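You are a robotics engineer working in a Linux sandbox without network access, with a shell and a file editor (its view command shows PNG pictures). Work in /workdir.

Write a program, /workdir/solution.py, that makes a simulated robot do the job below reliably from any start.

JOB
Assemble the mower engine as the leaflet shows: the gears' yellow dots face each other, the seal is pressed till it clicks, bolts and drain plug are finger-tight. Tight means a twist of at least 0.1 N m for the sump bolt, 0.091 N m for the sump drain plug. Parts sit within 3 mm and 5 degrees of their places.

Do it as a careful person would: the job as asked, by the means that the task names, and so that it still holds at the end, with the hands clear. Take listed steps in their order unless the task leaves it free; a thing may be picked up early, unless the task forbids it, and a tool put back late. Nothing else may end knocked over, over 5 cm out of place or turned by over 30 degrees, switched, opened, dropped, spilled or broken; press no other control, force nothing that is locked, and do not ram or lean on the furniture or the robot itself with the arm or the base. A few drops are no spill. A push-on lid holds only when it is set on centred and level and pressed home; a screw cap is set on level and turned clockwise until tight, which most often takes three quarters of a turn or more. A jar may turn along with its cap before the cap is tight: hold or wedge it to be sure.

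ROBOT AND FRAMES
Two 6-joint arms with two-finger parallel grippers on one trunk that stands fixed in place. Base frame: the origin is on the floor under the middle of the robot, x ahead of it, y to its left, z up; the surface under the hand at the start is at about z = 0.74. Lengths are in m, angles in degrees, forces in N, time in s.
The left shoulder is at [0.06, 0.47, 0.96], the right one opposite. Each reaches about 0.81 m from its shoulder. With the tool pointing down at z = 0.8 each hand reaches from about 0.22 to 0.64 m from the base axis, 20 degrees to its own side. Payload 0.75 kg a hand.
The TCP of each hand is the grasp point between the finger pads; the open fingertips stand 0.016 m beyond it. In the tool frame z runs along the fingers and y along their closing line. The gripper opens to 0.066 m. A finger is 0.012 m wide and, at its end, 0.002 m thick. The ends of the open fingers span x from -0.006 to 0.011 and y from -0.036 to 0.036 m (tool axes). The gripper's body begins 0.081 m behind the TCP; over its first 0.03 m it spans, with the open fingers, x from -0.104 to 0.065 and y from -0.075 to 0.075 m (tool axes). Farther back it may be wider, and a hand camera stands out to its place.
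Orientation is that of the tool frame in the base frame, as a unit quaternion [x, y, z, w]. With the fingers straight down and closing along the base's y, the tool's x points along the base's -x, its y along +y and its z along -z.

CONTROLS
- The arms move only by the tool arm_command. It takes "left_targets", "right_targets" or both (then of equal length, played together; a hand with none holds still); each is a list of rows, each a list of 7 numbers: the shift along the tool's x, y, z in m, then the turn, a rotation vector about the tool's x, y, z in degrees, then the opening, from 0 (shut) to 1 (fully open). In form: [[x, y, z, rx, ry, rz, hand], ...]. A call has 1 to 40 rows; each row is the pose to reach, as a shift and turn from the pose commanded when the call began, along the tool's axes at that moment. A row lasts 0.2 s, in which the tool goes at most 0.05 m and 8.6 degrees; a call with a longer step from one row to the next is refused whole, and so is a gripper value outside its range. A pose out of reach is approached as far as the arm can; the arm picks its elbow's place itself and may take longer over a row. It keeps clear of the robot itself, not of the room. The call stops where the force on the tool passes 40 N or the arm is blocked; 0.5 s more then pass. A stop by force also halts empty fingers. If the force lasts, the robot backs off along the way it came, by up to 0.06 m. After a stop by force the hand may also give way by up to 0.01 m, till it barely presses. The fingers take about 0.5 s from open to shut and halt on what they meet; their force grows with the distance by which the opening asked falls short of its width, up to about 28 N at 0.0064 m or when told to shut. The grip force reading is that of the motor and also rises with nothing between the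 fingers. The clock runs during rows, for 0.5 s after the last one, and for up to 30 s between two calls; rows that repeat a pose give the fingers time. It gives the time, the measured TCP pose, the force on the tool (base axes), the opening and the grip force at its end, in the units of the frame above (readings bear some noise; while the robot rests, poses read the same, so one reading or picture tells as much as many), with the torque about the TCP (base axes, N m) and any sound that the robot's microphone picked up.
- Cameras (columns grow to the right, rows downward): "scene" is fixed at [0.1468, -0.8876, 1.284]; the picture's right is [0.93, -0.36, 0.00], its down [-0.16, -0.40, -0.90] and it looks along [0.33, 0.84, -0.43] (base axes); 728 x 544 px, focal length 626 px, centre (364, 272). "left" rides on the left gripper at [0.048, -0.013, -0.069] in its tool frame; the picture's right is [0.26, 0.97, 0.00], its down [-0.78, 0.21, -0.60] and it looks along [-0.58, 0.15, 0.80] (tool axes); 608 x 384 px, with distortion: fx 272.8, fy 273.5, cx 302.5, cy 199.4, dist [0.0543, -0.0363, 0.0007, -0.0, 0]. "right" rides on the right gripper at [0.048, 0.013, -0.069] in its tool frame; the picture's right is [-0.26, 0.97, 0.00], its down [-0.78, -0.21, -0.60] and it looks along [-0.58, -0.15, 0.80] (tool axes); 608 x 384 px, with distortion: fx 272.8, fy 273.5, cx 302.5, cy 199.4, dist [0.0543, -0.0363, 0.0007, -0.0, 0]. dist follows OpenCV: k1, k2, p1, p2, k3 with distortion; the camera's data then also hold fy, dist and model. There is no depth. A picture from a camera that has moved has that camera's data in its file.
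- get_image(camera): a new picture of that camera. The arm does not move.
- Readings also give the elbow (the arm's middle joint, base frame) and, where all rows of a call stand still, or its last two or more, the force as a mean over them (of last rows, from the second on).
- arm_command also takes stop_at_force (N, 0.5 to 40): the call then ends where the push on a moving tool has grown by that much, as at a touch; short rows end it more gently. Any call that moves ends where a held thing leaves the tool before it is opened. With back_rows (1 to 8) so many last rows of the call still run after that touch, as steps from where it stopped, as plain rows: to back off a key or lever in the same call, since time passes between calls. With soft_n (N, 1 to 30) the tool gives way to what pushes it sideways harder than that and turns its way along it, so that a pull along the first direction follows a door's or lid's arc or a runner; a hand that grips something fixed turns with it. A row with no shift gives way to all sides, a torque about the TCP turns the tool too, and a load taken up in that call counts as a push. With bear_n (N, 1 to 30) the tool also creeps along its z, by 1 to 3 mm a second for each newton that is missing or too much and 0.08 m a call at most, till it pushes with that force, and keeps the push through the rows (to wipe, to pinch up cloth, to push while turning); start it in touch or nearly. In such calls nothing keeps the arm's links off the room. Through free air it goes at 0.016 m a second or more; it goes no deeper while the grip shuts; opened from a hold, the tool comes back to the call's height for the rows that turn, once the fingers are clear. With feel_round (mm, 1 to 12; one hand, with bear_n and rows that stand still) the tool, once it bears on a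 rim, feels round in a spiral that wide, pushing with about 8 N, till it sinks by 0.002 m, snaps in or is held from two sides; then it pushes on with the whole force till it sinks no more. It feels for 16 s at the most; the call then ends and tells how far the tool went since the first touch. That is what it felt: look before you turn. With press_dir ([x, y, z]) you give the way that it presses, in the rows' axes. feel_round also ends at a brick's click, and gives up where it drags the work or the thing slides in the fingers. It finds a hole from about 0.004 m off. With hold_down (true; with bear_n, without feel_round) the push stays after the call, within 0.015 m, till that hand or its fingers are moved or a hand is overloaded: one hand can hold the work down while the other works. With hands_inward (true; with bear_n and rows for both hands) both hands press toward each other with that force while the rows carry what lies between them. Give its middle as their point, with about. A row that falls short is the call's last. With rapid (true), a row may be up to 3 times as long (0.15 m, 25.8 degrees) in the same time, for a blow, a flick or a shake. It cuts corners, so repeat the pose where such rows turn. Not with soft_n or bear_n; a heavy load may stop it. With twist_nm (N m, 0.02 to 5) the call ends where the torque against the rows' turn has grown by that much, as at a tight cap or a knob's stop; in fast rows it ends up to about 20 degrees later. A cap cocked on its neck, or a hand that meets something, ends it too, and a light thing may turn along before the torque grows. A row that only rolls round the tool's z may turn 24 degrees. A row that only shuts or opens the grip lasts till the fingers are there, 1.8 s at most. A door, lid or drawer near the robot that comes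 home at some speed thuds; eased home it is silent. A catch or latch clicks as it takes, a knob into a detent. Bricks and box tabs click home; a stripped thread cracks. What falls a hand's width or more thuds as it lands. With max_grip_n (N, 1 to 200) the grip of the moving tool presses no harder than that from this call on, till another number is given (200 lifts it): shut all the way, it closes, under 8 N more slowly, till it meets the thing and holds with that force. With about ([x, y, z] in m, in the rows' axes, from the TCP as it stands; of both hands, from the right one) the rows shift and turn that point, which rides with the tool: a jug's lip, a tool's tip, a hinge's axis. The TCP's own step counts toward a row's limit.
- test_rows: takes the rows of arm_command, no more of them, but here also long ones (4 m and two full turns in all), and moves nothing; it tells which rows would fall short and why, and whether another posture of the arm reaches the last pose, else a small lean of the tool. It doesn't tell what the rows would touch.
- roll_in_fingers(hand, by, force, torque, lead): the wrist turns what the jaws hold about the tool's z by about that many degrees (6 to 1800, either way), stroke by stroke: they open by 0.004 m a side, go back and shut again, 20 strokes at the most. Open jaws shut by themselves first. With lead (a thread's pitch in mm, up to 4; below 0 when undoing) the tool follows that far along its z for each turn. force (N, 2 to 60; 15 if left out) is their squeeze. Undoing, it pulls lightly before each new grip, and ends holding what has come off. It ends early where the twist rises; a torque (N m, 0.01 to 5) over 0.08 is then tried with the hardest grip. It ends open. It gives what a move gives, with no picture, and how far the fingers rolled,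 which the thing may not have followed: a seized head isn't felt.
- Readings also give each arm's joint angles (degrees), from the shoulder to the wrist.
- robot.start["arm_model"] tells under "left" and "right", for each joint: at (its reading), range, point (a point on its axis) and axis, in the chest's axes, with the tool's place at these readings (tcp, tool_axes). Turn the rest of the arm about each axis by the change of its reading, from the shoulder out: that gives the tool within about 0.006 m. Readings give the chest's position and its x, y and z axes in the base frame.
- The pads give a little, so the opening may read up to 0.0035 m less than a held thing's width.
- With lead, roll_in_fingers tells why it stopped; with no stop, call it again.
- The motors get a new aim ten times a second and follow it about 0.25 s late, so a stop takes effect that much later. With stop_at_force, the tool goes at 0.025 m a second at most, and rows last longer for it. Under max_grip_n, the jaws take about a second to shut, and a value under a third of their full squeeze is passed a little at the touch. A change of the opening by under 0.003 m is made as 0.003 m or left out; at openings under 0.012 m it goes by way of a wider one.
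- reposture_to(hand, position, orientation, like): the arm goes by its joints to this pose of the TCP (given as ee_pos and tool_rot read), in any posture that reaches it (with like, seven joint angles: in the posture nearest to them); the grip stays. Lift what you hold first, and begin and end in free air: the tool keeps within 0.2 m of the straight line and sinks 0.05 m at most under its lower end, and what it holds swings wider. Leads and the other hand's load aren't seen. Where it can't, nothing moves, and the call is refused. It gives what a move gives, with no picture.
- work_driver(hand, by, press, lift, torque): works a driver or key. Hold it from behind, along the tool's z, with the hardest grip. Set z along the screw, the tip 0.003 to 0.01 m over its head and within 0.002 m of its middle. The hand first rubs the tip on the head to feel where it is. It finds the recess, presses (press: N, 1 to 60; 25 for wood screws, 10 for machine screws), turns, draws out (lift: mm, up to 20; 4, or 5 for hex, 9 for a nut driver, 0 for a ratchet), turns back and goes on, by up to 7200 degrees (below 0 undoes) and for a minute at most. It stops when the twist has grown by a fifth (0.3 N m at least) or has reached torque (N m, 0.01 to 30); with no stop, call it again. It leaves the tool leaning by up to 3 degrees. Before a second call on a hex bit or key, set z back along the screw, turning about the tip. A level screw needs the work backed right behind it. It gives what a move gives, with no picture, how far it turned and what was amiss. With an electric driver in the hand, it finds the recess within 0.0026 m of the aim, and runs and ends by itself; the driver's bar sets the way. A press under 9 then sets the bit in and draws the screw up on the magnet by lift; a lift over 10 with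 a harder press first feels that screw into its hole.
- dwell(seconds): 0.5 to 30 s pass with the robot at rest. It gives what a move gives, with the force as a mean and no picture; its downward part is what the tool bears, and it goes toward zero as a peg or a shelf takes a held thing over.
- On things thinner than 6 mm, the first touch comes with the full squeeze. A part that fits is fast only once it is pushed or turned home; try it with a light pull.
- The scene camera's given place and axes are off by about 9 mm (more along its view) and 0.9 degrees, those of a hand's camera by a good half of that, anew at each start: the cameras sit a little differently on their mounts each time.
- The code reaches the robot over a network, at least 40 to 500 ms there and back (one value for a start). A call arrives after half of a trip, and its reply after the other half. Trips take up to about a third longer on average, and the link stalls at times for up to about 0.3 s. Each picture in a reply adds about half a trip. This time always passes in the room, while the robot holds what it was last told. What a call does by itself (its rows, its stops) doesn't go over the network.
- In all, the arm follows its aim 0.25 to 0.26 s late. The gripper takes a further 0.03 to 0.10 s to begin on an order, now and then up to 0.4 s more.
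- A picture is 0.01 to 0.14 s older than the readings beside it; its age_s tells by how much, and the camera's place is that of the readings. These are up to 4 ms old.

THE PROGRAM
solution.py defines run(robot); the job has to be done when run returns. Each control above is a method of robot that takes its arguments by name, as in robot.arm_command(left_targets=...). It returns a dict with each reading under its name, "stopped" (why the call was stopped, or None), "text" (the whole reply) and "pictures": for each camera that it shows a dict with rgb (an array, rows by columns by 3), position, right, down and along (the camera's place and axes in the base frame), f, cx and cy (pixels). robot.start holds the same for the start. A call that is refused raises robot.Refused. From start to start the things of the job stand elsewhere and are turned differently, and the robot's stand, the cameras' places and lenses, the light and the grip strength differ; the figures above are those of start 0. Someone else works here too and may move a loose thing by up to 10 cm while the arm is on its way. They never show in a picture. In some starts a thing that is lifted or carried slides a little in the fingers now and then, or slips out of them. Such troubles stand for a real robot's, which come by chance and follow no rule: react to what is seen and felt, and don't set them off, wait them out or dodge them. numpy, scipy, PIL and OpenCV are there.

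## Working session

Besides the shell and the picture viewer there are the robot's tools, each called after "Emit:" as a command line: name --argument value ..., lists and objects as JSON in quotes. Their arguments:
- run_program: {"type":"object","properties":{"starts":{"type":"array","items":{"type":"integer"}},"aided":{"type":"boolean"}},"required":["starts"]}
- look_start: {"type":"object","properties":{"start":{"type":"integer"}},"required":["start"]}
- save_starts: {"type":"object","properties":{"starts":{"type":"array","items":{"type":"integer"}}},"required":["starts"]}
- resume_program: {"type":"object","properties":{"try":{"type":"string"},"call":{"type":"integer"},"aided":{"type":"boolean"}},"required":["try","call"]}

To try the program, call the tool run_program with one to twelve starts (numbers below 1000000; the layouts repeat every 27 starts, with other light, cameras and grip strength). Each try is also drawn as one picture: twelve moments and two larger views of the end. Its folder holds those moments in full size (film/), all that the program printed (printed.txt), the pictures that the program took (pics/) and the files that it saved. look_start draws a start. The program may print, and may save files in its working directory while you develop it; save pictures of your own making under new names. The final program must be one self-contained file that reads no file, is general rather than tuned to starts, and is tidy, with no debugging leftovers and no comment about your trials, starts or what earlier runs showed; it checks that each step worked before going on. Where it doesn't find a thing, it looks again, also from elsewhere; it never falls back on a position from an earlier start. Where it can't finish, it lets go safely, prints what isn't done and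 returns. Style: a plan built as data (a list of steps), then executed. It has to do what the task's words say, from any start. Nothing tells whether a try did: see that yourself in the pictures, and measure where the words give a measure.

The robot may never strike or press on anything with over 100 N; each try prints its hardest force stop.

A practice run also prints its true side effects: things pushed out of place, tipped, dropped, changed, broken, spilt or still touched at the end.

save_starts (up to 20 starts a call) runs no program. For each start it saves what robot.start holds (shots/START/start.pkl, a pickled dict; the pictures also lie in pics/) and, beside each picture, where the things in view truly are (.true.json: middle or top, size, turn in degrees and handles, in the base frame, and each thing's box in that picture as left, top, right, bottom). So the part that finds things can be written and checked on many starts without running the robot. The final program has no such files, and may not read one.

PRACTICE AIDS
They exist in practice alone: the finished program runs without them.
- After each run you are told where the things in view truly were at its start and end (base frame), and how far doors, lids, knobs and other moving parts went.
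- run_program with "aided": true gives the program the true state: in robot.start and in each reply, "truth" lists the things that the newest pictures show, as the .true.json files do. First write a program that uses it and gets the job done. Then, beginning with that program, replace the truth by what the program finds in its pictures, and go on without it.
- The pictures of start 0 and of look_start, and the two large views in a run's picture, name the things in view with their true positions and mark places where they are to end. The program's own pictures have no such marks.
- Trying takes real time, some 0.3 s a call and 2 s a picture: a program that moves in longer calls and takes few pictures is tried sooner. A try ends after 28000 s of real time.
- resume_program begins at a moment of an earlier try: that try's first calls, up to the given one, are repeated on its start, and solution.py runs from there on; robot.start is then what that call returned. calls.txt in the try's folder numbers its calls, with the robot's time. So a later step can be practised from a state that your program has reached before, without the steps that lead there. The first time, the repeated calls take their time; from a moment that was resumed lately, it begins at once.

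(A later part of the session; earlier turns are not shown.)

View /workdir/v/m2.png

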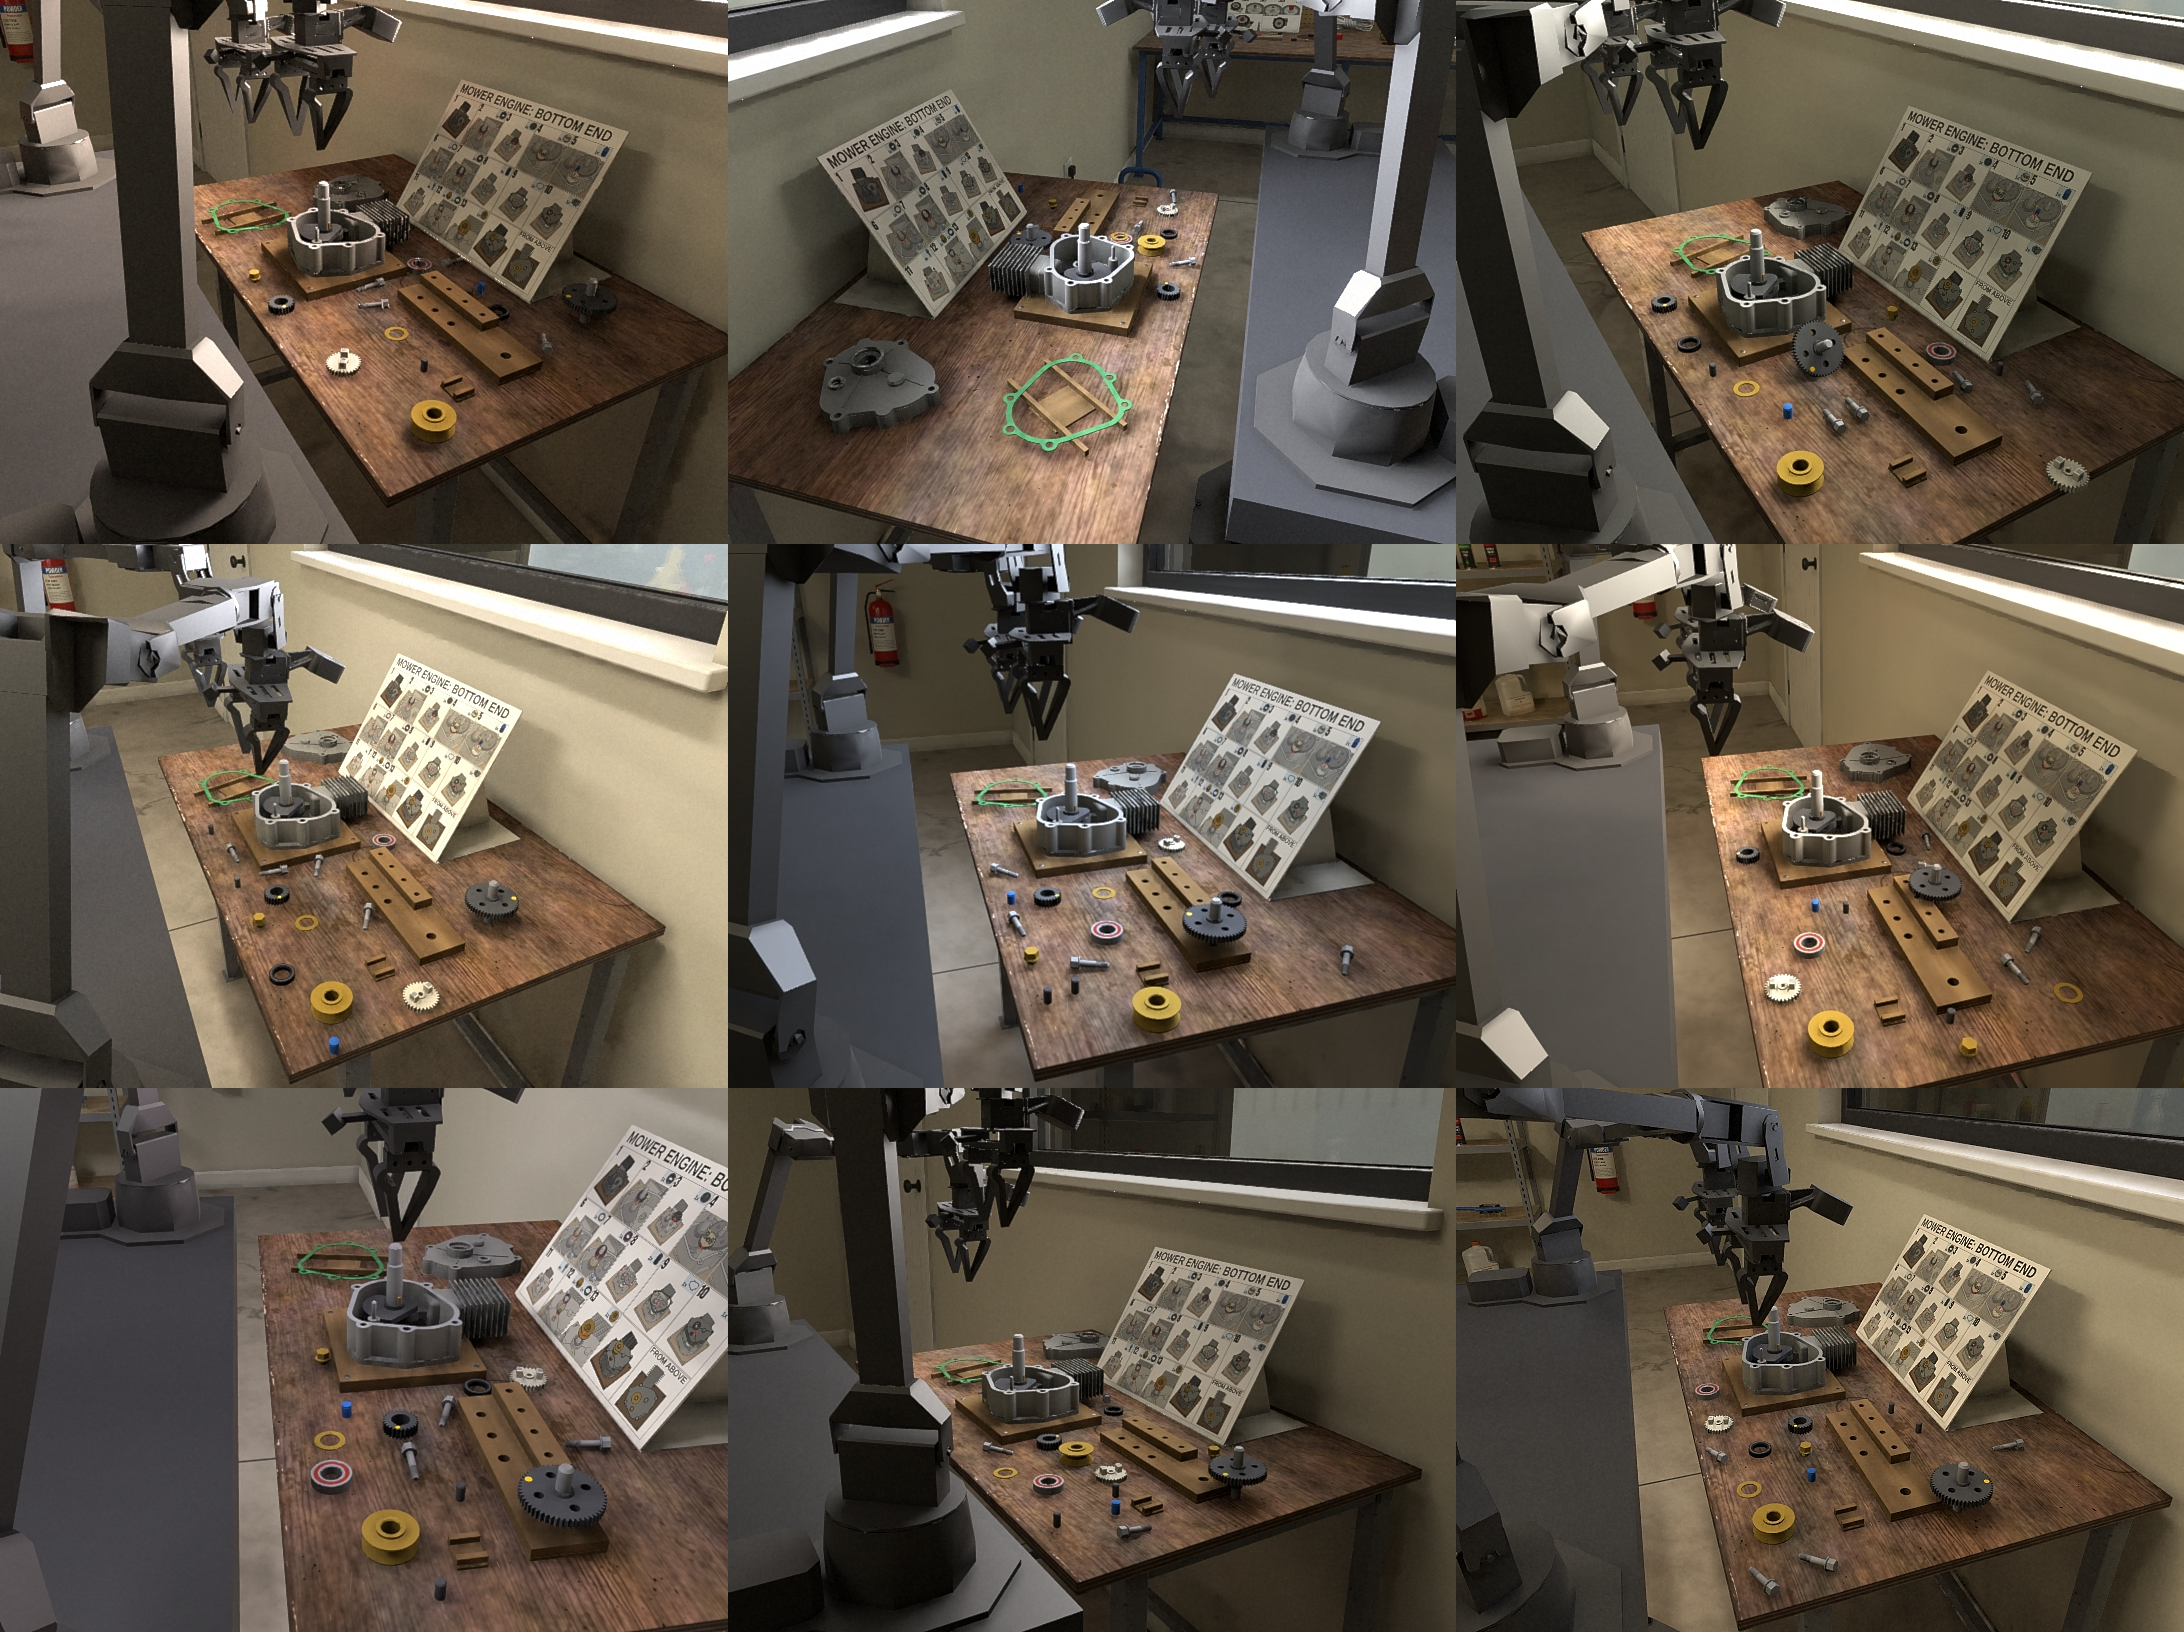

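View /workdir/v/m3.png

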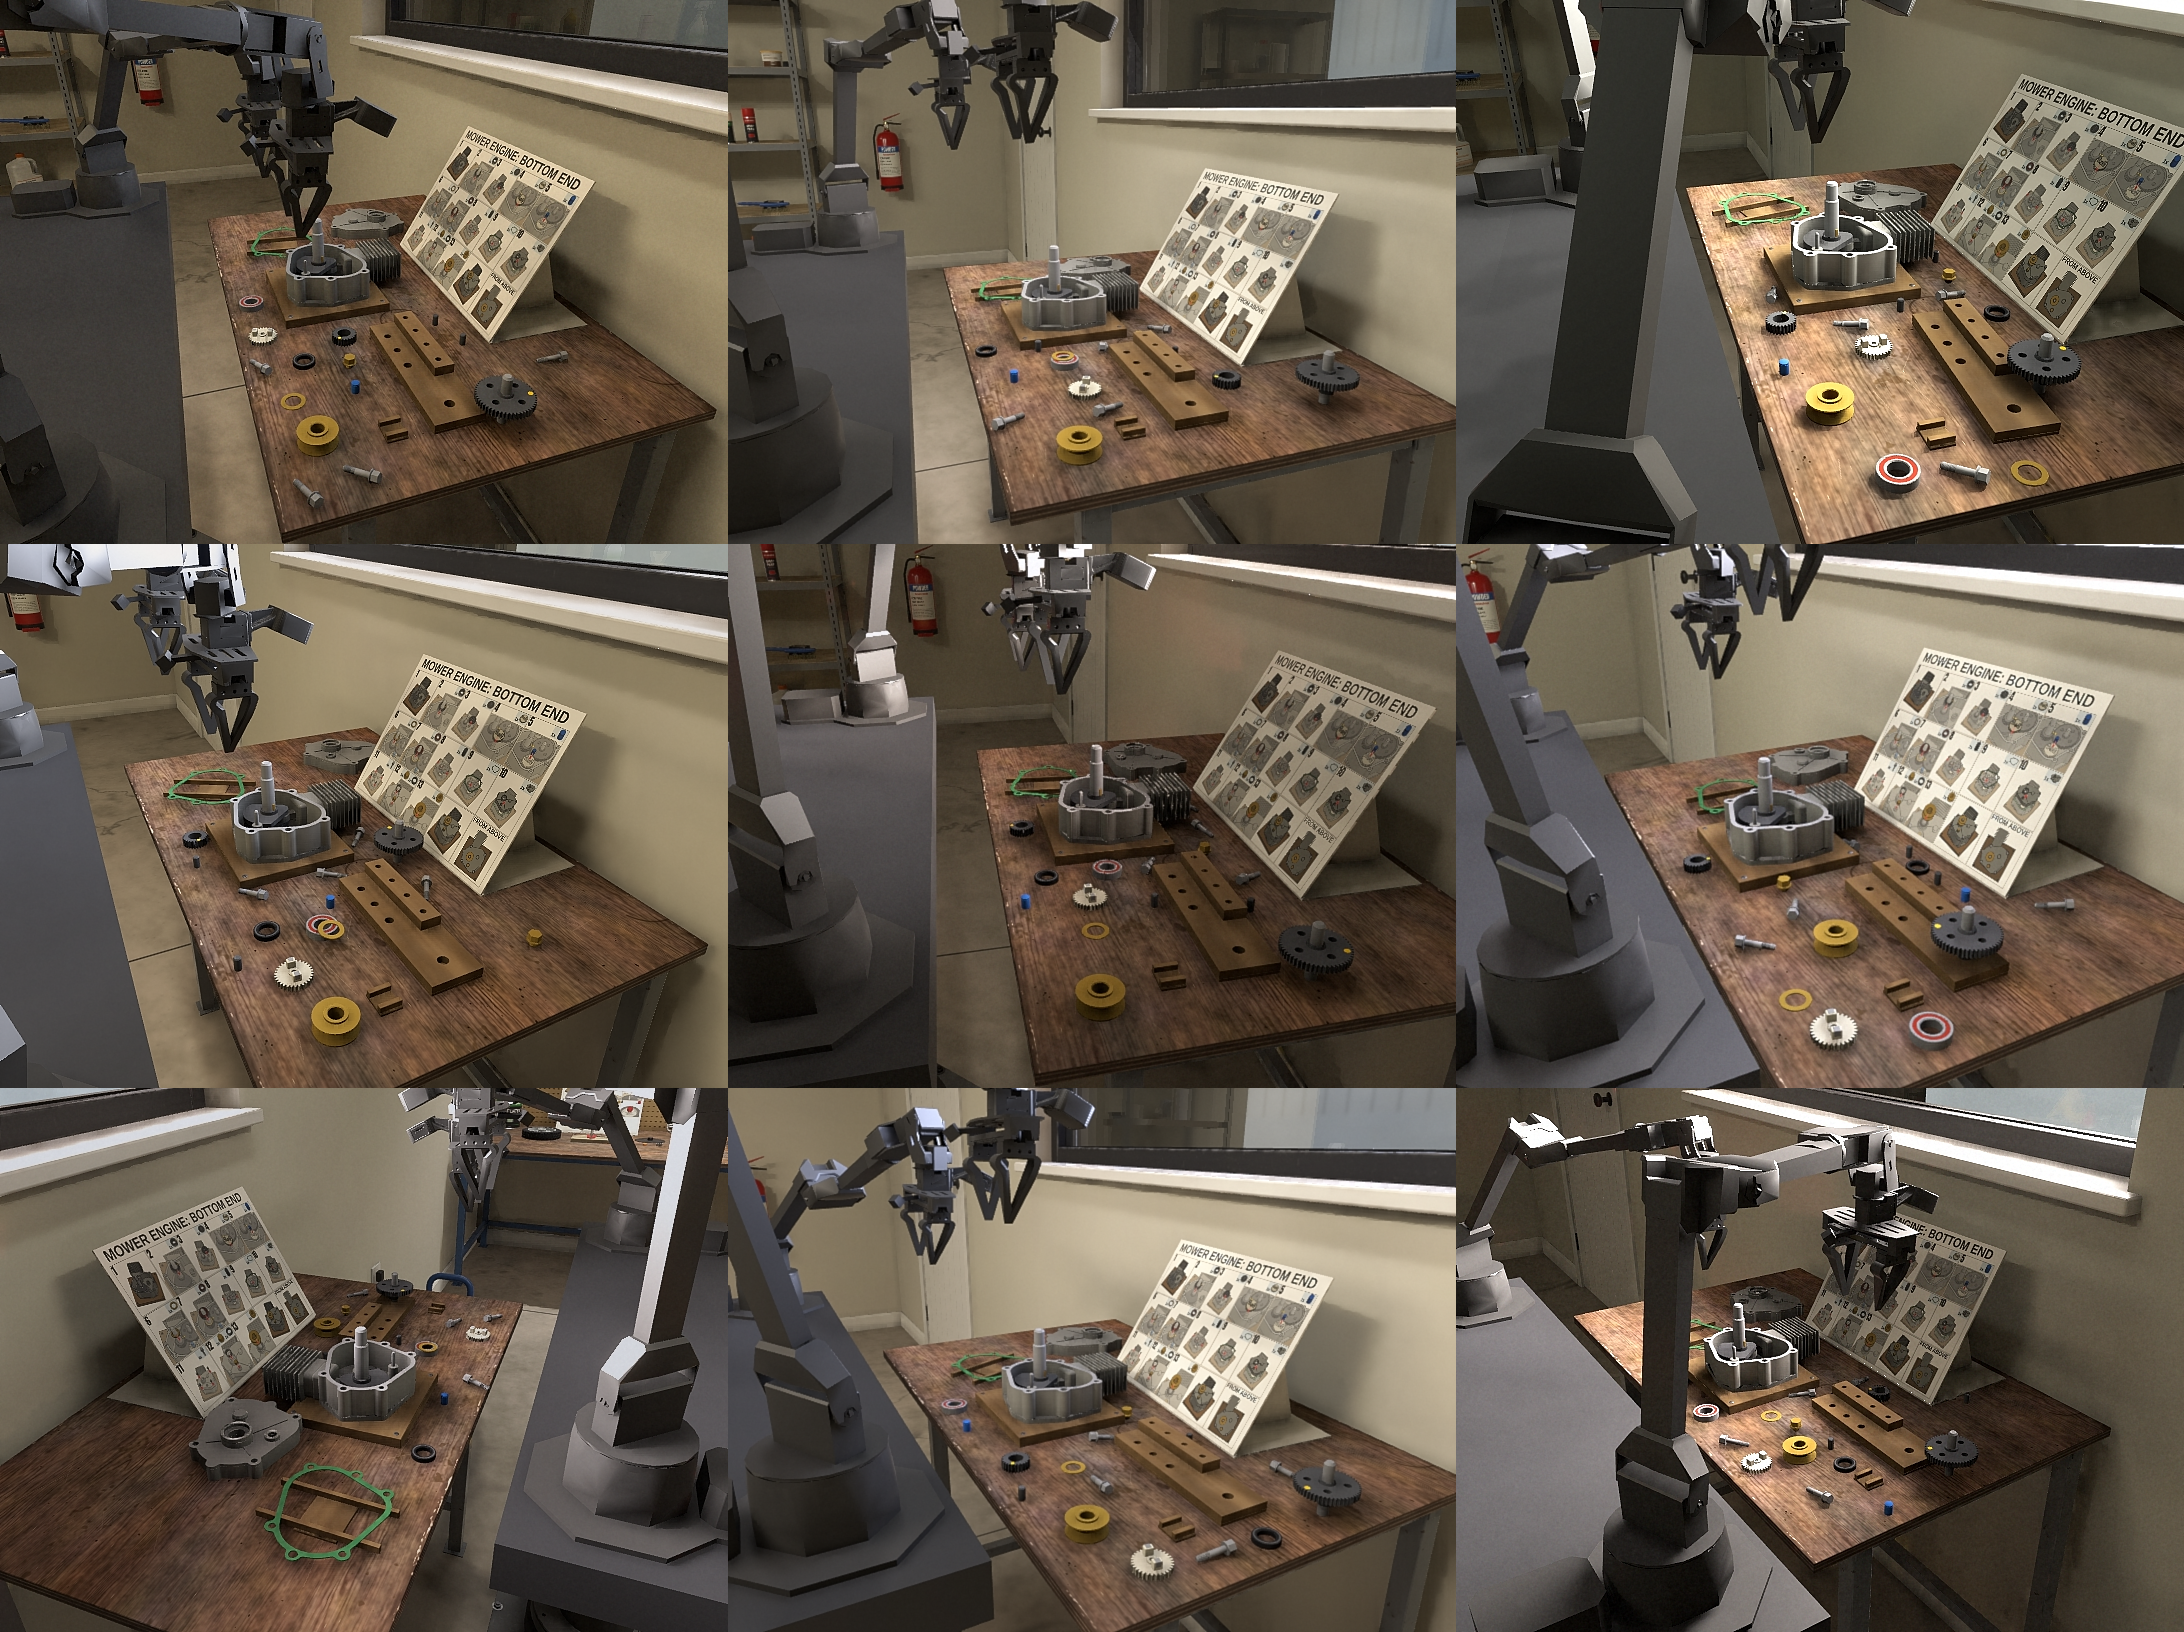

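Emit:
look_start --start 9

```text
t: 0.0
left_ee_pos: [0.3383, 0.0999, 1.0164]
left_tool_rot: [0.002, 1.0, 0.007, -0.004]
left_contact_force: [-0.8, -0.4, -0.7]
left_wrist_torque: [0.02, 0.05, -0.03]
left_gripper_width: 0.066
left_finger_force: 0.1
left_joint angles: [53.0, 21.7, 0.0, 68.5, 0.0, 90.8, 52.8]
left_elbow: [0.1601, 0.337, 1.217]
right_ee_pos: [0.3169, -0.1556, 1.0528]
right_tool_rot: [-0.003, 1.0, -0.006, -0.004]
right_contact_force: [-0.3, 0.0, 0.4]
right_wrist_torque: [-0.01, 0.0, 0.04]
right_gripper_width: 0.066
right_finger_force: 0.0
right_joint angles: [50.8, 9.6, 0.0, 79.1, 0.0, 92.1, 50.4]
right_elbow: [0.1288, -0.386, 1.2459]
chest position: [0.0001, 0.0, 0.96]
chest axes: [[1.0, 0.0, 0.0], [0.0, 1.0, 0.0], [0.0, 0.0, 1.0]]
pictures: runs/003_start9/pics/000_scene.png, runs/003_start9/pics/000_right.png, runs/003_start9/pics/000_left.png
```

View /workdir/runs/003_start9/pics/000_scene.png

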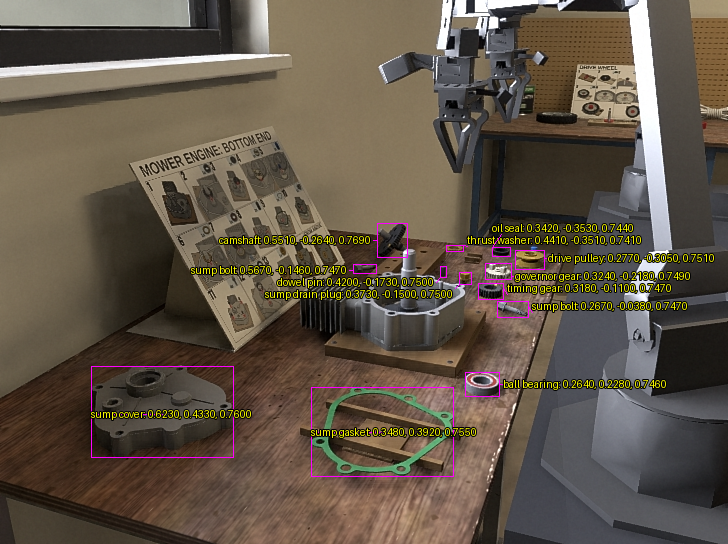

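```bash
cd /workdir; ls -R runs; python3 -c "
from PIL import Image
W=Image.new('RGB',(608*3,384*4))
for i in range(6):
    W.paste(Image.open(f'shots/{i+1}/pics/000_left.png'),((i%3)*608,(i//3)*768))
    W.paste(Image.open(f'shots/{i+1}/pics/000_right.png'),((i%3)*608,(i//3)*768+384))
W.save('v/h1.png')
"
for s in 0 1 2 3 4 5 6 7 8; do cat shots/$s/pics/000_left.json; echo;  cat shots/$s/pics/000_right.json; echo; cat shots/$s/pics/000_scene.json; echo; done
```

```text
runs:
003_start9

runs/003_start9:
pics

runs/003_start9/pics:
000_left.json
000_left.png
000_right.json
000_right.png
000_scene.json
000_scene.png
{"position": [0.2407, -0.0235, 1.0856], "right": [-0.251, 0.9678, 0.0188], "down": [0.7817, 0.1911, 0.5936], "along": [0.5709, 0.1637, -0.8045], "f": 272.8, "cx": 302.5, "cy": 199.4, "fy": 273.5, "dist": [0.0543, -0.0363, 0.0007, -0.0, 0], "model": "radial", "age_s": 0.028}
{"position": [0.3097, -0.3411, 1.1719], "right": [0.2546, 0.967, -0.0082], "down": [0.7834, -0.2013, 0.588], "along": [0.5669, -0.1562, -0.8088], "f": 272.8, "cx": 302.5, "cy": 199.4, "fy": 273.5, "dist": [0.0543, -0.0363, 0.0007, -0.0, 0], "model": "radial", "age_s": 0.041}
{"position": [0.1468, -0.8876, 1.284], "right": [0.9312, -0.3644, 0.0], "down": [-0.1584, -0.4048, -0.9006], "along": [0.3282, 0.8387, -0.4346], "f": 626.2, "cx": 364.0, "cy": 272.0, "age_s": 0.029}
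{"position": [0.2676, 0.1492, 1.1293], "right": [-0.2543, 0.967, 0.0143], "down": [0.7823, 0.197, 0.5909], "along": [0.5686, 0.1615, -0.8066], "f": 272.8, "cx": 302.5, "cy": 199.4, "fy": 273.5, "dist": [0.0543, -0.0363, 0.0007, -0.0, 0], "model": "radial", "age_s": 0.022}
{"position": [0.2835, -0.1093, 1.1222], "right": [0.2505, 0.968, -0.016], "down": [0.7842, -0.1931, 0.5897], "along": [0.5678, -0.1603, -0.8074], "f": 272.8, "cx": 302.5, "cy": 199.4, "fy": 273.5, "dist": [0.0543, -0.0363, 0.0007, -0.0, 0], "model": "radial", "age_s": 0.043}
{"position": [0.0783, -0.7688, 1.2918], "right": [0.9431, -0.3325, 0.0], "down": [-0.1803, -0.5115, -0.8402], "along": [0.2794, 0.7924, -0.5423], "f": 713.1, "cx": 364.0, "cy": 272.0, "age_s": 0.048}
{"position": [0.2398, 0.0173, 1.1201], "right": [-0.2507, 0.9678, 0.0191], "down": [0.7814, 0.1908, 0.5942], "along": [0.5713, 0.1639, -0.8042], "f": 272.8, "cx": 302.5, "cy": 199.4, "fy": 273.5, "dist": [0.0543, -0.0363, 0.0007, -0.0, 0], "model": "radial", "age_s": 0.023}
{"position": [0.2462, -0.1847, 1.166], "right": [0.254, 0.9672, -0.0104], "down": [0.7811, -0.1988, 0.5918], "along": [0.5703, -0.1585, -0.8061], "f": 272.8, "cx": 302.5, "cy": 199.4, "fy": 273.5, "dist": [0.0543, -0.0363, 0.0007, -0.0, 0], "model": "radial", "age_s": 0.036}
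{"position": [0.1469, -1.0321, 1.1974], "right": [0.9247, -0.3807, 0.0], "down": [-0.1311, -0.3185, -0.9388], "along": [0.3574, 0.8681, -0.3444], "f": 666.9, "cx": 364.0, "cy": 272.0, "age_s": 0.114}
{"position": [0.302, 0.0289, 1.0857], "right": [-0.2519, 0.9676, 0.0175], "down": [0.7827, 0.1931, 0.5918], "along": [0.5692, 0.1628, -0.8059], "f": 272.8, "cx": 302.5, "cy": 199.4, "fy": 273.5, "dist": [0.0543, -0.0363, 0.0007, -0.0, 0], "model": "radial", "age_s": 0.073}
{"position": [0.3113, -0.2589, 1.1196], "right": [0.2535, 0.9673, -0.0088], "down": [0.7834, -0.1998, 0.5886], "along": [0.5675, -0.1561, -0.8084], "f": 272.8, "cx": 302.5, "cy": 199.4, "fy": 273.5, "dist": [0.0543, -0.0363, 0.0007, -0.0, 0], "model": "radial", "age_s": 0.069}
{"position": [0.0478, -1.1672, 1.4168], "right": [0.9142, -0.4053, 0.0], "down": [-0.1842, -0.4153, -0.8908], "along": [0.3611, 0.8144, -0.4543], "f": 747.3, "cx": 364.0, "cy": 272.0, "age_s": 0.094}
{"position": [0.2406, 0.0034, 1.1204], "right": [-0.2523, 0.9675, 0.0158], "down": [0.7808, 0.1938, 0.594], "along": [0.5717, 0.1622, -0.8043], "f": 272.8, "cx": 302.5, "cy": 199.4, "fy": 273.5, "dist": [0.0543, -0.0363, 0.0007, -0.0, 0], "model": "radial", "age_s": 0.021}
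{"position": [0.3771, -0.413, 1.1476], "right": [0.2532, 0.9675, -0.0048], "down": [0.7848, -0.2024, 0.5857], "along": [0.5657, -0.1521, -0.8105], "f": 272.8, "cx": 302.5, "cy": 199.4, "fy": 273.5, "dist": [0.0543, -0.0363, 0.0007, -0.0, 0], "model": "radial", "age_s": 0.047}
{"position": [0.1406, 0.7577, 1.2136], "right": [-0.9704, -0.2415, 0.0], "down": [-0.1092, 0.4388, -0.8919], "along": [0.2154, -0.8655, -0.4521], "f": 719.2, "cx": 364.0, "cy": 272.0, "age_s": 0.099}
{"position": [0.2997, 0.0453, 1.0864], "right": [-0.2502, 0.9681, 0.0139], "down": [0.7815, 0.1935, 0.5932], "along": [0.5716, 0.1593, -0.805], "f": 272.8, "cx": 302.5, "cy": 199.4, "fy": 273.5, "dist": [0.0543, -0.0363, 0.0007, -0.0, 0], "model": "radial", "age_s": 0.042}
{"position": [0.2951, -0.2281, 1.1154], "right": [0.2512, 0.9678, -0.0139], "down": [0.7824, -0.1945, 0.5917], "along": [0.57, -0.1595, -0.806], "f": 272.8, "cx": 302.5, "cy": 199.4, "fy": 273.5, "dist": [0.0543, -0.0363, 0.0007, -0.0, 0], "model": "radial", "age_s": 0.014}
{"position": [0.1278, -0.9679, 1.118], "right": [0.9411, -0.3381, 0.0], "down": [-0.0971, -0.2703, -0.9579], "along": [0.3239, 0.9015, -0.2872], "f": 630.5, "cx": 364.0, "cy": 272.0, "age_s": 0.055}
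{"position": [0.3022, 0.026, 1.0856], "right": [-0.2505, 0.968, 0.0183], "down": [0.7831, 0.1914, 0.5917], "along": [0.5691, 0.1626, -0.806], "f": 272.8, "cx": 302.5, "cy": 199.4, "fy": 273.5, "dist": [0.0543, -0.0363, 0.0007, -0.0, 0], "model": "radial", "age_s": 0.038}
{"position": [0.2959, -0.2949, 1.1483], "right": [0.2555, 0.9668, -0.0072], "down": [0.7835, -0.2026, 0.5875], "along": [0.5665, -0.1558, -0.8092], "f": 272.8, "cx": 302.5, "cy": 199.4, "fy": 273.5, "dist": [0.0543, -0.0363, 0.0007, -0.0, 0], "model": "radial", "age_s": 0.037}
{"position": [-0.0287, -0.8567, 1.1421], "right": [0.8722, -0.4892, 0.0], "down": [-0.1444, -0.2576, -0.9554], "along": [0.4674, 0.8333, -0.2953], "f": 641.8, "cx": 364.0, "cy": 272.0, "age_s": 0.106}
{"position": [0.2366, 0.0432, 1.1575], "right": [-0.2527, 0.9674, 0.0146], "down": [0.7821, 0.1954, 0.5917], "along": [0.5696, 0.1609, -0.806], "f": 272.8, "cx": 302.5, "cy": 199.4, "fy": 273.5, "dist": [0.0543, -0.0363, 0.0007, -0.0, 0], "model": "radial", "age_s": 0.03}
{"position": [0.2553, -0.1693, 1.1991], "right": [0.2507, 0.968, -0.0124], "down": [0.7837, -0.1953, 0.5896], "along": [0.5683, -0.1575, -0.8076], "f": 272.8, "cx": 302.5, "cy": 199.4, "fy": 273.5, "dist": [0.0543, -0.0363, 0.0007, -0.0, 0], "model": "radial", "age_s": 0.034}
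{"position": [0.0834, -1.1229, 1.4692], "right": [0.9328, -0.3604, 0.0], "down": [-0.1722, -0.4458, -0.8784], "along": [0.3166, 0.8194, -0.4779], "f": 747.3, "cx": 364.0, "cy": 272.0, "age_s": 0.045}
{"position": [0.2791, 0.1204, 1.1191], "right": [-0.252, 0.9677, 0.0142], "down": [0.782, 0.195, 0.592], "along": [0.57, 0.1603, -0.8059], "f": 272.8, "cx": 302.5, "cy": 199.4, "fy": 273.5, "dist": [0.0543, -0.0363, 0.0007, -0.0, 0], "model": "radial", "age_s": 0.025}
{"position": [0.3117, -0.1999, 1.088], "right": [0.2534, 0.9673, -0.012], "down": [0.7837, -0.1981, 0.5887], "along": [0.5671, -0.1586, -0.8083], "f": 272.8, "cx": 302.5, "cy": 199.4, "fy": 273.5, "dist": [0.0543, -0.0363, 0.0007, -0.0, 0], "model": "radial", "age_s": 0.037}
{"position": [0.2093, 1.0194, 1.2144], "right": [-0.9528, -0.3035, 0.0], "down": [-0.1215, 0.3812, -0.9165], "along": [0.2782, -0.8732, -0.4001], "f": 596.8, "cx": 364.0, "cy": 272.0, "age_s": 0.094}
```

View /workdir/v/h1.png

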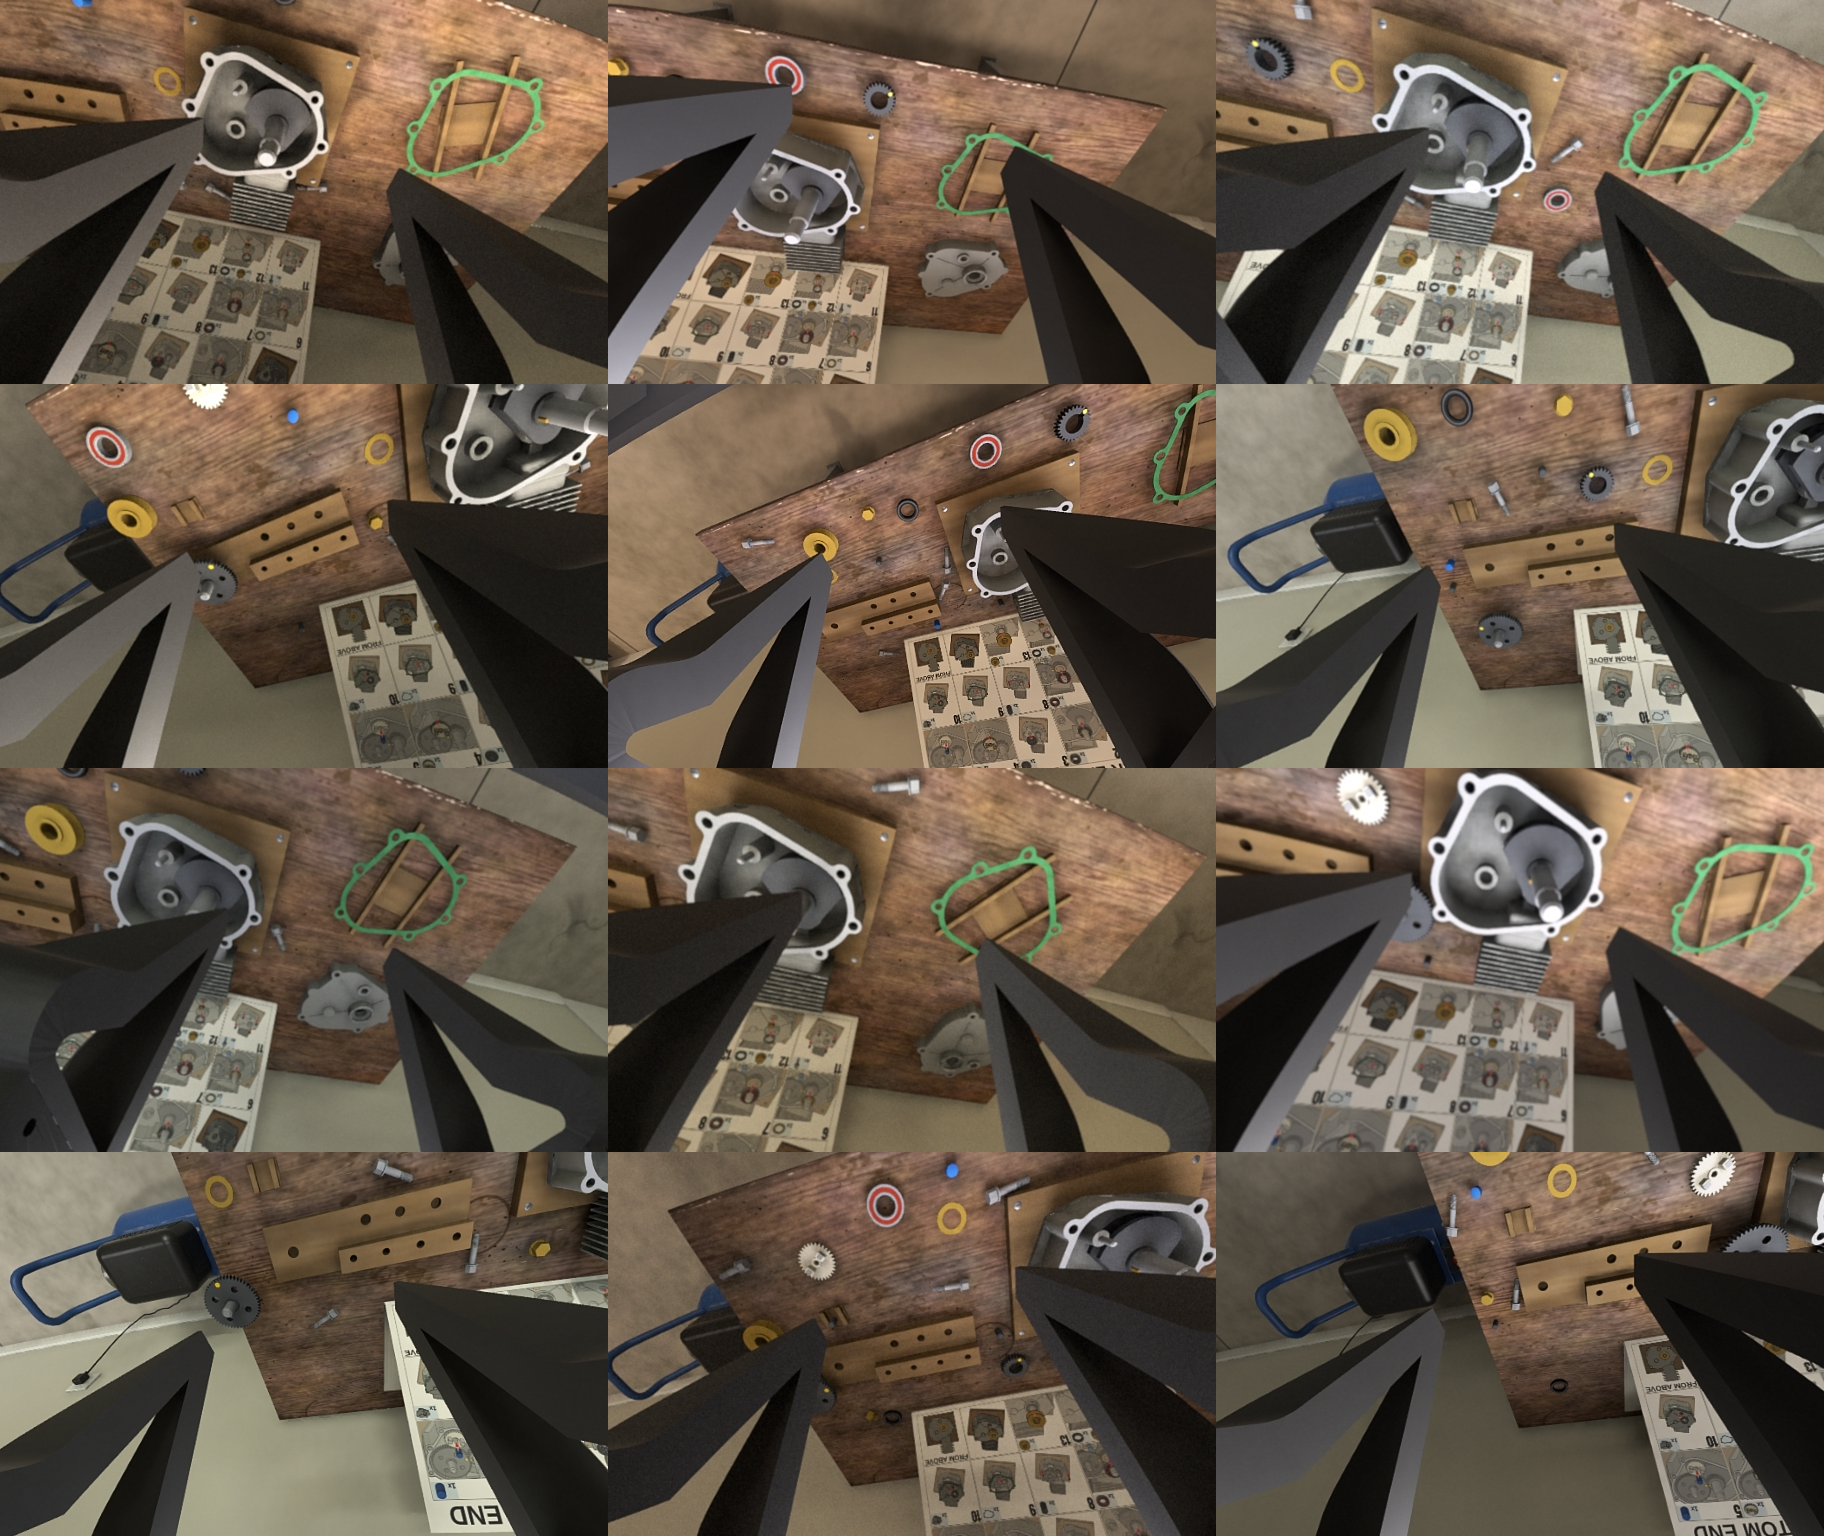

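```bash
cd /workdir; cat > solution.py <<'EOF'
import numpy as np, os, sys, time
from scipy.spatial.transform import Rotation as Ro
def down(yaw=0, pitch=0):
    return Ro.from_euler('z', yaw, degrees=True).as_matrix() @ Ro.from_euler('y', -pitch, degrees=True).as_matrix() @ np.diag([-1., 1, -1])
def run(robot):
    print(os.getcwd(), os.listdir('.'), os.path.exists('/workdir/shots'), sys.version, os.cpu_count())
    print([a for a in dir(robot) if not a.startswith('_')])
    st = {'r': robot.start}
    def pose(h):
        r = st['r']; return np.array(r[h+'_ee_pos']), Ro.from_quat(r[h+'_tool_rot']).as_matrix()
    cmd = {h: pose(h) for h in ('left', 'right')}
    def go(h, p, R, g=1.0):
        p0, R0 = cmd[h]
        d = R0.T @ (np.array(p) - p0); rv = Ro.from_matrix(R0.T @ R).as_rotvec(degrees=True)
        n = int(max(np.linalg.norm(d)/0.03, np.linalg.norm(rv)/7, 1)) + 1
        rows = [[*(d*(i+1)/n), *(rv*(i+1)/n), g] for i in range(n)]
        t=time.time()
        st['r'] = r = robot.arm_command(**{h+'_targets': rows})
        cmd[h] = (np.array(p), R)
        pp, RR = pose(h)
        print(h, 'err', np.round((pp-p)*1000,1), np.round(Ro.from_matrix(RR@R.T).as_rotvec(degrees=True),2), r['stopped'], list(r['pictures']), round(time.time()-t,2))
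        return r
    r = go('left', [0.35, 0.35, 1.0], down(0))
    print(r['text']); print(r.keys())
    t=time.time(); r = robot.get_image(camera='left'); print(time.time()-t, r['text'], r.keys())
    r = go('right', [0.5, 0.0, 1.0], down(0, 10))
    robot.get_image(camera='right')
    for y in (0.14, 0.04, -0.06, -0.14):
      for x,z in ((0.62, 0.96), (0.6,0.88)):
        r = go('right', [x, y, z], down(15, 20))
        robot.get_image(camera='right')
    r = go('right', [0.5, 0.0, 1.0], down(0, 0))
    robot.get_image(camera='scene')
EOF
```

```text
(no output)
```

Emit:
run_program --starts '[0]' --aided true

```text
start 0: the program ran to its end; ended at 21 s after 22 calls; force stops 0; side effects: none; picture: runs/004_start0/film.png
truly, at the start (base frame, m): timing gear middle [0.321, -0.13, 0.747], turned 56.0 degrees; camshaft middle [0.602, -0.079, 0.778], turned 105.0 degrees; governor gear middle [0.34, -0.286, 0.749], turned 101.0 degrees; governor sleeve middle [0.498, -0.42, 0.749], turned 20.0 degrees; thrust washer middle [0.413, -0.202, 0.741], turned 61.0 degrees; ball bearing middle [0.447, -0.086, 0.746], turned 23.0 degrees; dowel pin middle [0.307, -0.367, 0.75], turned 51.0 degrees; dowel pin middle [0.368, -0.218, 0.75], turned 77.0 degrees; sump gasket middle [0.4, 0.309, 0.755], turned -119.0 degrees; sump cover middle [0.642, 0.371, 0.76], turned 68.0 degrees; drive pulley middle [0.741, -0.351, 0.751], turned -69.0 degrees; oil seal middle [0.436, -0.171, 0.744], turned 70.0 degrees; sump drain plug middle [0.39, -0.393, 0.75], turned 127.0 degrees; sump bolt middle [0.679, -0.244, 0.746], turned -24.0 degrees; sump bolt middle [0.322, -0.012, 0.746], turned -134.0 degrees; sump bolt middle [0.65, -0.324, 0.747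], turned 106.0 degrees
truly, at the end (base frame, m): timing gear middle [0.321, -0.13, 0.747], turned 56.0 degrees; camshaft middle [0.602, -0.079, 0.778], turned 105.0 degrees; governor gear middle [0.34, -0.286, 0.749], turned 101.0 degrees; governor sleeve middle [0.498, -0.42, 0.749], turned 20.0 degrees; thrust washer middle [0.413, -0.202, 0.741], turned 61.0 degrees; ball bearing middle [0.447, -0.086, 0.746], turned 23.0 degrees; dowel pin middle [0.307, -0.367, 0.75], turned 51.0 degrees; dowel pin middle [0.368, -0.218, 0.75], turned 77.0 degrees; sump gasket middle [0.4, 0.309, 0.755], turned -119.0 degrees; sump cover middle [0.642, 0.371, 0.76], turned 68.0 degrees; drive pulley middle [0.741, -0.351, 0.751], turned -69.0 degrees; oil seal middle [0.436, -0.171, 0.744], turned 70.0 degrees; sump drain plug middle [0.39, -0.393, 0.75], turned 127.0 degrees; sump bolt middle [0.679, -0.244, 0.746], turned -24.0 degrees; sump bolt middle [0.322, -0.012, 0.746], turned -134.0 degrees; sump bolt middle [0.65, -0.324, 0.747], turned 106.0 degrees
/workdir/runs/004_start0 ['.link', 'solution.py', 'printed.txt', 'pics'] True 3.13.15 (main, Aug  5 2026, 12:25:43) [GCC 15.3.0] 2
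['Refused', 'start']
left err [ 0.7  2.2 -3.4] [-0.46  0.57  0.23] None [] 1.74
t: 3.2
left_ee_pos: [0.3507, 0.3522, 0.9966]
left_tool_rot: [-0.002, 1.0, -0.004, -0.005]
left_contact_force: [4.8, -1.6, 0.6]
left_wrist_torque: [0.06, 0.08, 0.05]
left_gripper_width: 0.0659
left_finger_force: 0.0
left_joint angles: [21.6, -6.9, 0.0, 110.1, 0.7, 77.2, 21.7]
left_elbow: [0.082, 0.4612, 1.2651]
right_ee_pos: [0.3566, -0.353, 1.101]
right_tool_rot: [-0.001, 1.0, -0.003, -0.006]
right_contact_force: [-1.2, -0.3, -0.9]
right_wrist_torque: [0.05, -0.09, -0.06]
right_gripper_width: 0.0659
right_finger_force: 0.1
right_joint angles: [21.5, -6.8, 0.0, 89.9, 0.0, 97.7, 21.4]
right_elbow: [0.082, -0.4609, 1.2649]
left joints allow a turn about the tool's z of: [190.0, -150.0]
chest position: [0.0, -0.0, 0.9601]
chest axes: [[1.0, 0.0, 0.0], [0.0, 1.0, 0.0], [0.0, 0.0, 1.0]]
dict_keys(['stopped', 'text', 't', 'left_ee_pos', 'left_tool_rot', 'left_contact_force', 'left_wrist_torque', 'left_gripper_width', 'left_finger_force', 'left_joint angles', 'left_elbow', 'right_ee_pos', 'right_tool_rot', 'right_contact_force', 'right_wrist_torque', 'right_gripper_width', 'right_finger_force', 'right_joint angles', 'right_elbow', "left joints allow a turn about the tool's z of", 'chest position', 'chest axes', 'truth', 'pictures'])
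0.5461513996124268 taken dict_keys(['stopped', 'text', 'taken', 'truth', 'pictures'])
right err [-32.3 -79.6  20.1] [-0.57  2.66 -0.05] None [] 1.5
right err [-152.  -219.4   60.3] [ -2.22  12.52 -15.04] None [] 0.44
right err [-169.2 -213.7   57.3] [ -3.07  12.98 -14.59] None [] 0.97
right err [-173.1 -213.5   57.3] [ -2.39  12.61 -14.83] None [] 0.98
right err [-191.3 -212.6   65.8] [ -2.69  13.03 -14.75] None [] 0.66
right err [-202.  -214.2   67.1] [ -2.3   12.85 -14.81] None [] 1.11
right err [-216.9 -207.6   74.6] [ -2.11  12.99 -14.65] None [] 0.72
right err [-224.1 -209.6   71. ] [ -2.25  13.32 -14.78] None [] 0.69
right err [-237.8 -206.8   82.9] [ -1.9   12.56 -14.87] None [] 0.86
right err [-174.4 -184.5   90.1] [ -1.84  11.74 -14.38] None [] 1.28
```

```bash
cd /workdir/runs/004_start0; ls -la . pics film | head -80; cat calls.txt | cut -c1-300
```

```text
.:
total 1080
drwxr-xr-x 4 agent agent    4096 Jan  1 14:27 .
drwxr-xr-x 4 agent agent    4096 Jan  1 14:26 ..
-rw-r--r-- 1 agent agent     445 Jan  1  1970 calls.txt
drwxr-xr-x 2 agent agent    4096 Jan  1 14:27 film
-rw-r--r-- 1 agent agent 1073602 Jan  1  1970 film.png
drwxr-xr-x 2 agent agent    4096 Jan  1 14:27 pics
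-rw-r--r-- 1 agent agent    2225 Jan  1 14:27 printed.txt
-rw-r--r-- 1 agent agent    1767 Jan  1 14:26 solution.py

film:
total 3264
drwxr-xr-x 2 agent agent   4096 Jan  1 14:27 .
drwxr-xr-x 4 agent agent   4096 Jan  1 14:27 ..
-rw-r--r-- 1 agent agent 291153 Jan  1  1970 00_0s.png
-rw-r--r-- 1 agent agent 291153 Jan  1  1970 01_0s.png
-rw-r--r-- 1 agent agent 267969 Jan  1  1970 02_6s.png
-rw-r--r-- 1 agent agent 267969 Jan  1  1970 03_6s.png
-rw-r--r-- 1 agent agent 263571 Jan  1  1970 04_12s.png
-rw-r--r-- 1 agent agent 263571 Jan  1  1970 05_12s.png
-rw-r--r-- 1 agent agent 260550 Jan  1  1970 06_17s.png
-rw-r--r-- 1 agent agent 260550 Jan  1  1970 07_17s.png
-rw-r--r-- 1 agent agent 285902 Jan  1  1970 08_21s.png
-rw-r--r-- 1 agent agent 285902 Jan  1  1970 09_21s.png
-rw-r--r-- 1 agent agent 286130 Jan  1  1970 10_21s.png
-rw-r--r-- 1 agent agent 286130 Jan  1  1970 11_21s.png

pics:
total 5336
drwxr-xr-x 2 agent agent   4096 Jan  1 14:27 .
drwxr-xr-x 4 agent agent   4096 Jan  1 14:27 ..
-rw-r--r-- 1 agent agent    274 Jan  1  1970 000_left.json
-rw-r--r-- 1 agent agent 338462 Jan  1  1970 000_left.png
-rw-r--r-- 1 agent agent    275 Jan  1  1970 000_right.json
-rw-r--r-- 1 agent agent 344129 Jan  1  1970 000_right.png
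-rw-r--r-- 1 agent agent    198 Jan  1  1970 000_scene.json
-rw-r--r-- 1 agent agent 594597 Jan  1  1970 000_scene.png
-rw-r--r-- 1 agent agent    274 Jan  1  1970 002_left.json
-rw-r--r-- 1 agent agent 325532 Jan  1  1970 002_left.png
-rw-r--r-- 1 agent agent    272 Jan  1  1970 005_right.json
-rw-r--r-- 1 agent agent 363031 Jan  1  1970 005_right.png
-rw-r--r-- 1 agent agent    275 Jan  1  1970 007_right.json
-rw-r--r-- 1 agent agent 367778 Jan  1  1970 007_right.png
-rw-r--r-- 1 agent agent    275 Jan  1  1970 009_right.json
-rw-r--r-- 1 agent agent 361116 Jan  1  1970 009_right.png
-rw-r--r-- 1 agent agent    275 Jan  1  1970 011_right.json
-rw-r--r-- 1 agent agent 356812 Jan  1  1970 011_right.png
-rw-r--r-- 1 agent agent    276 Jan  1  1970 014_right.json
-rw-r--r-- 1 agent agent 354583 Jan  1  1970 014_right.png
-rw-r--r-- 1 agent agent    276 Jan  1  1970 016_right.json
-rw-r--r-- 1 agent agent 347124 Jan  1  1970 016_right.png
-rw-r--r-- 1 agent agent    274 Jan  1  1970 018_right.json
-rw-r--r-- 1 agent agent 346546 Jan  1  1970 018_right.png
-rw-r--r-- 1 agent agent    274 Jan  1  1970 020_right.json
-rw-r--r-- 1 agent agent 338030 Jan  1  1970 020_right.png
-rw-r--r-- 1 agent agent    276 Jan  1  1970 023_right.json
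-rw-r--r-- 1 agent agent 341339 Jan  1  1970 023_right.png
-rw-r--r-- 1 agent agent    198 Jan  1  1970 025_scene.json
-rw-r--r-- 1 agent agent 589519 Jan  1  1970 025_scene.png
1 3.2 s arm_command
2 3.4 s get_image
3 6.2 s arm_command
4 6.4 s get_image
5 7.3 s arm_command
6 7.4 s get_image
7 8.9 s arm_command
8 9.1 s get_image
9 10.8 s arm_command
10 10.9 s get_image
11 12.3 s arm_command
12 12.4 s get_image
13 14.2 s arm_command
14 14.3 s get_image
15 15.6 s arm_command
16 15.8 s get_image
17 17.3 s arm_command
18 17.4 s get_image
19 18.7 s arm_command
20 18.9 s get_image
21 21.0 s arm_command
22 21.1 s get_image
```

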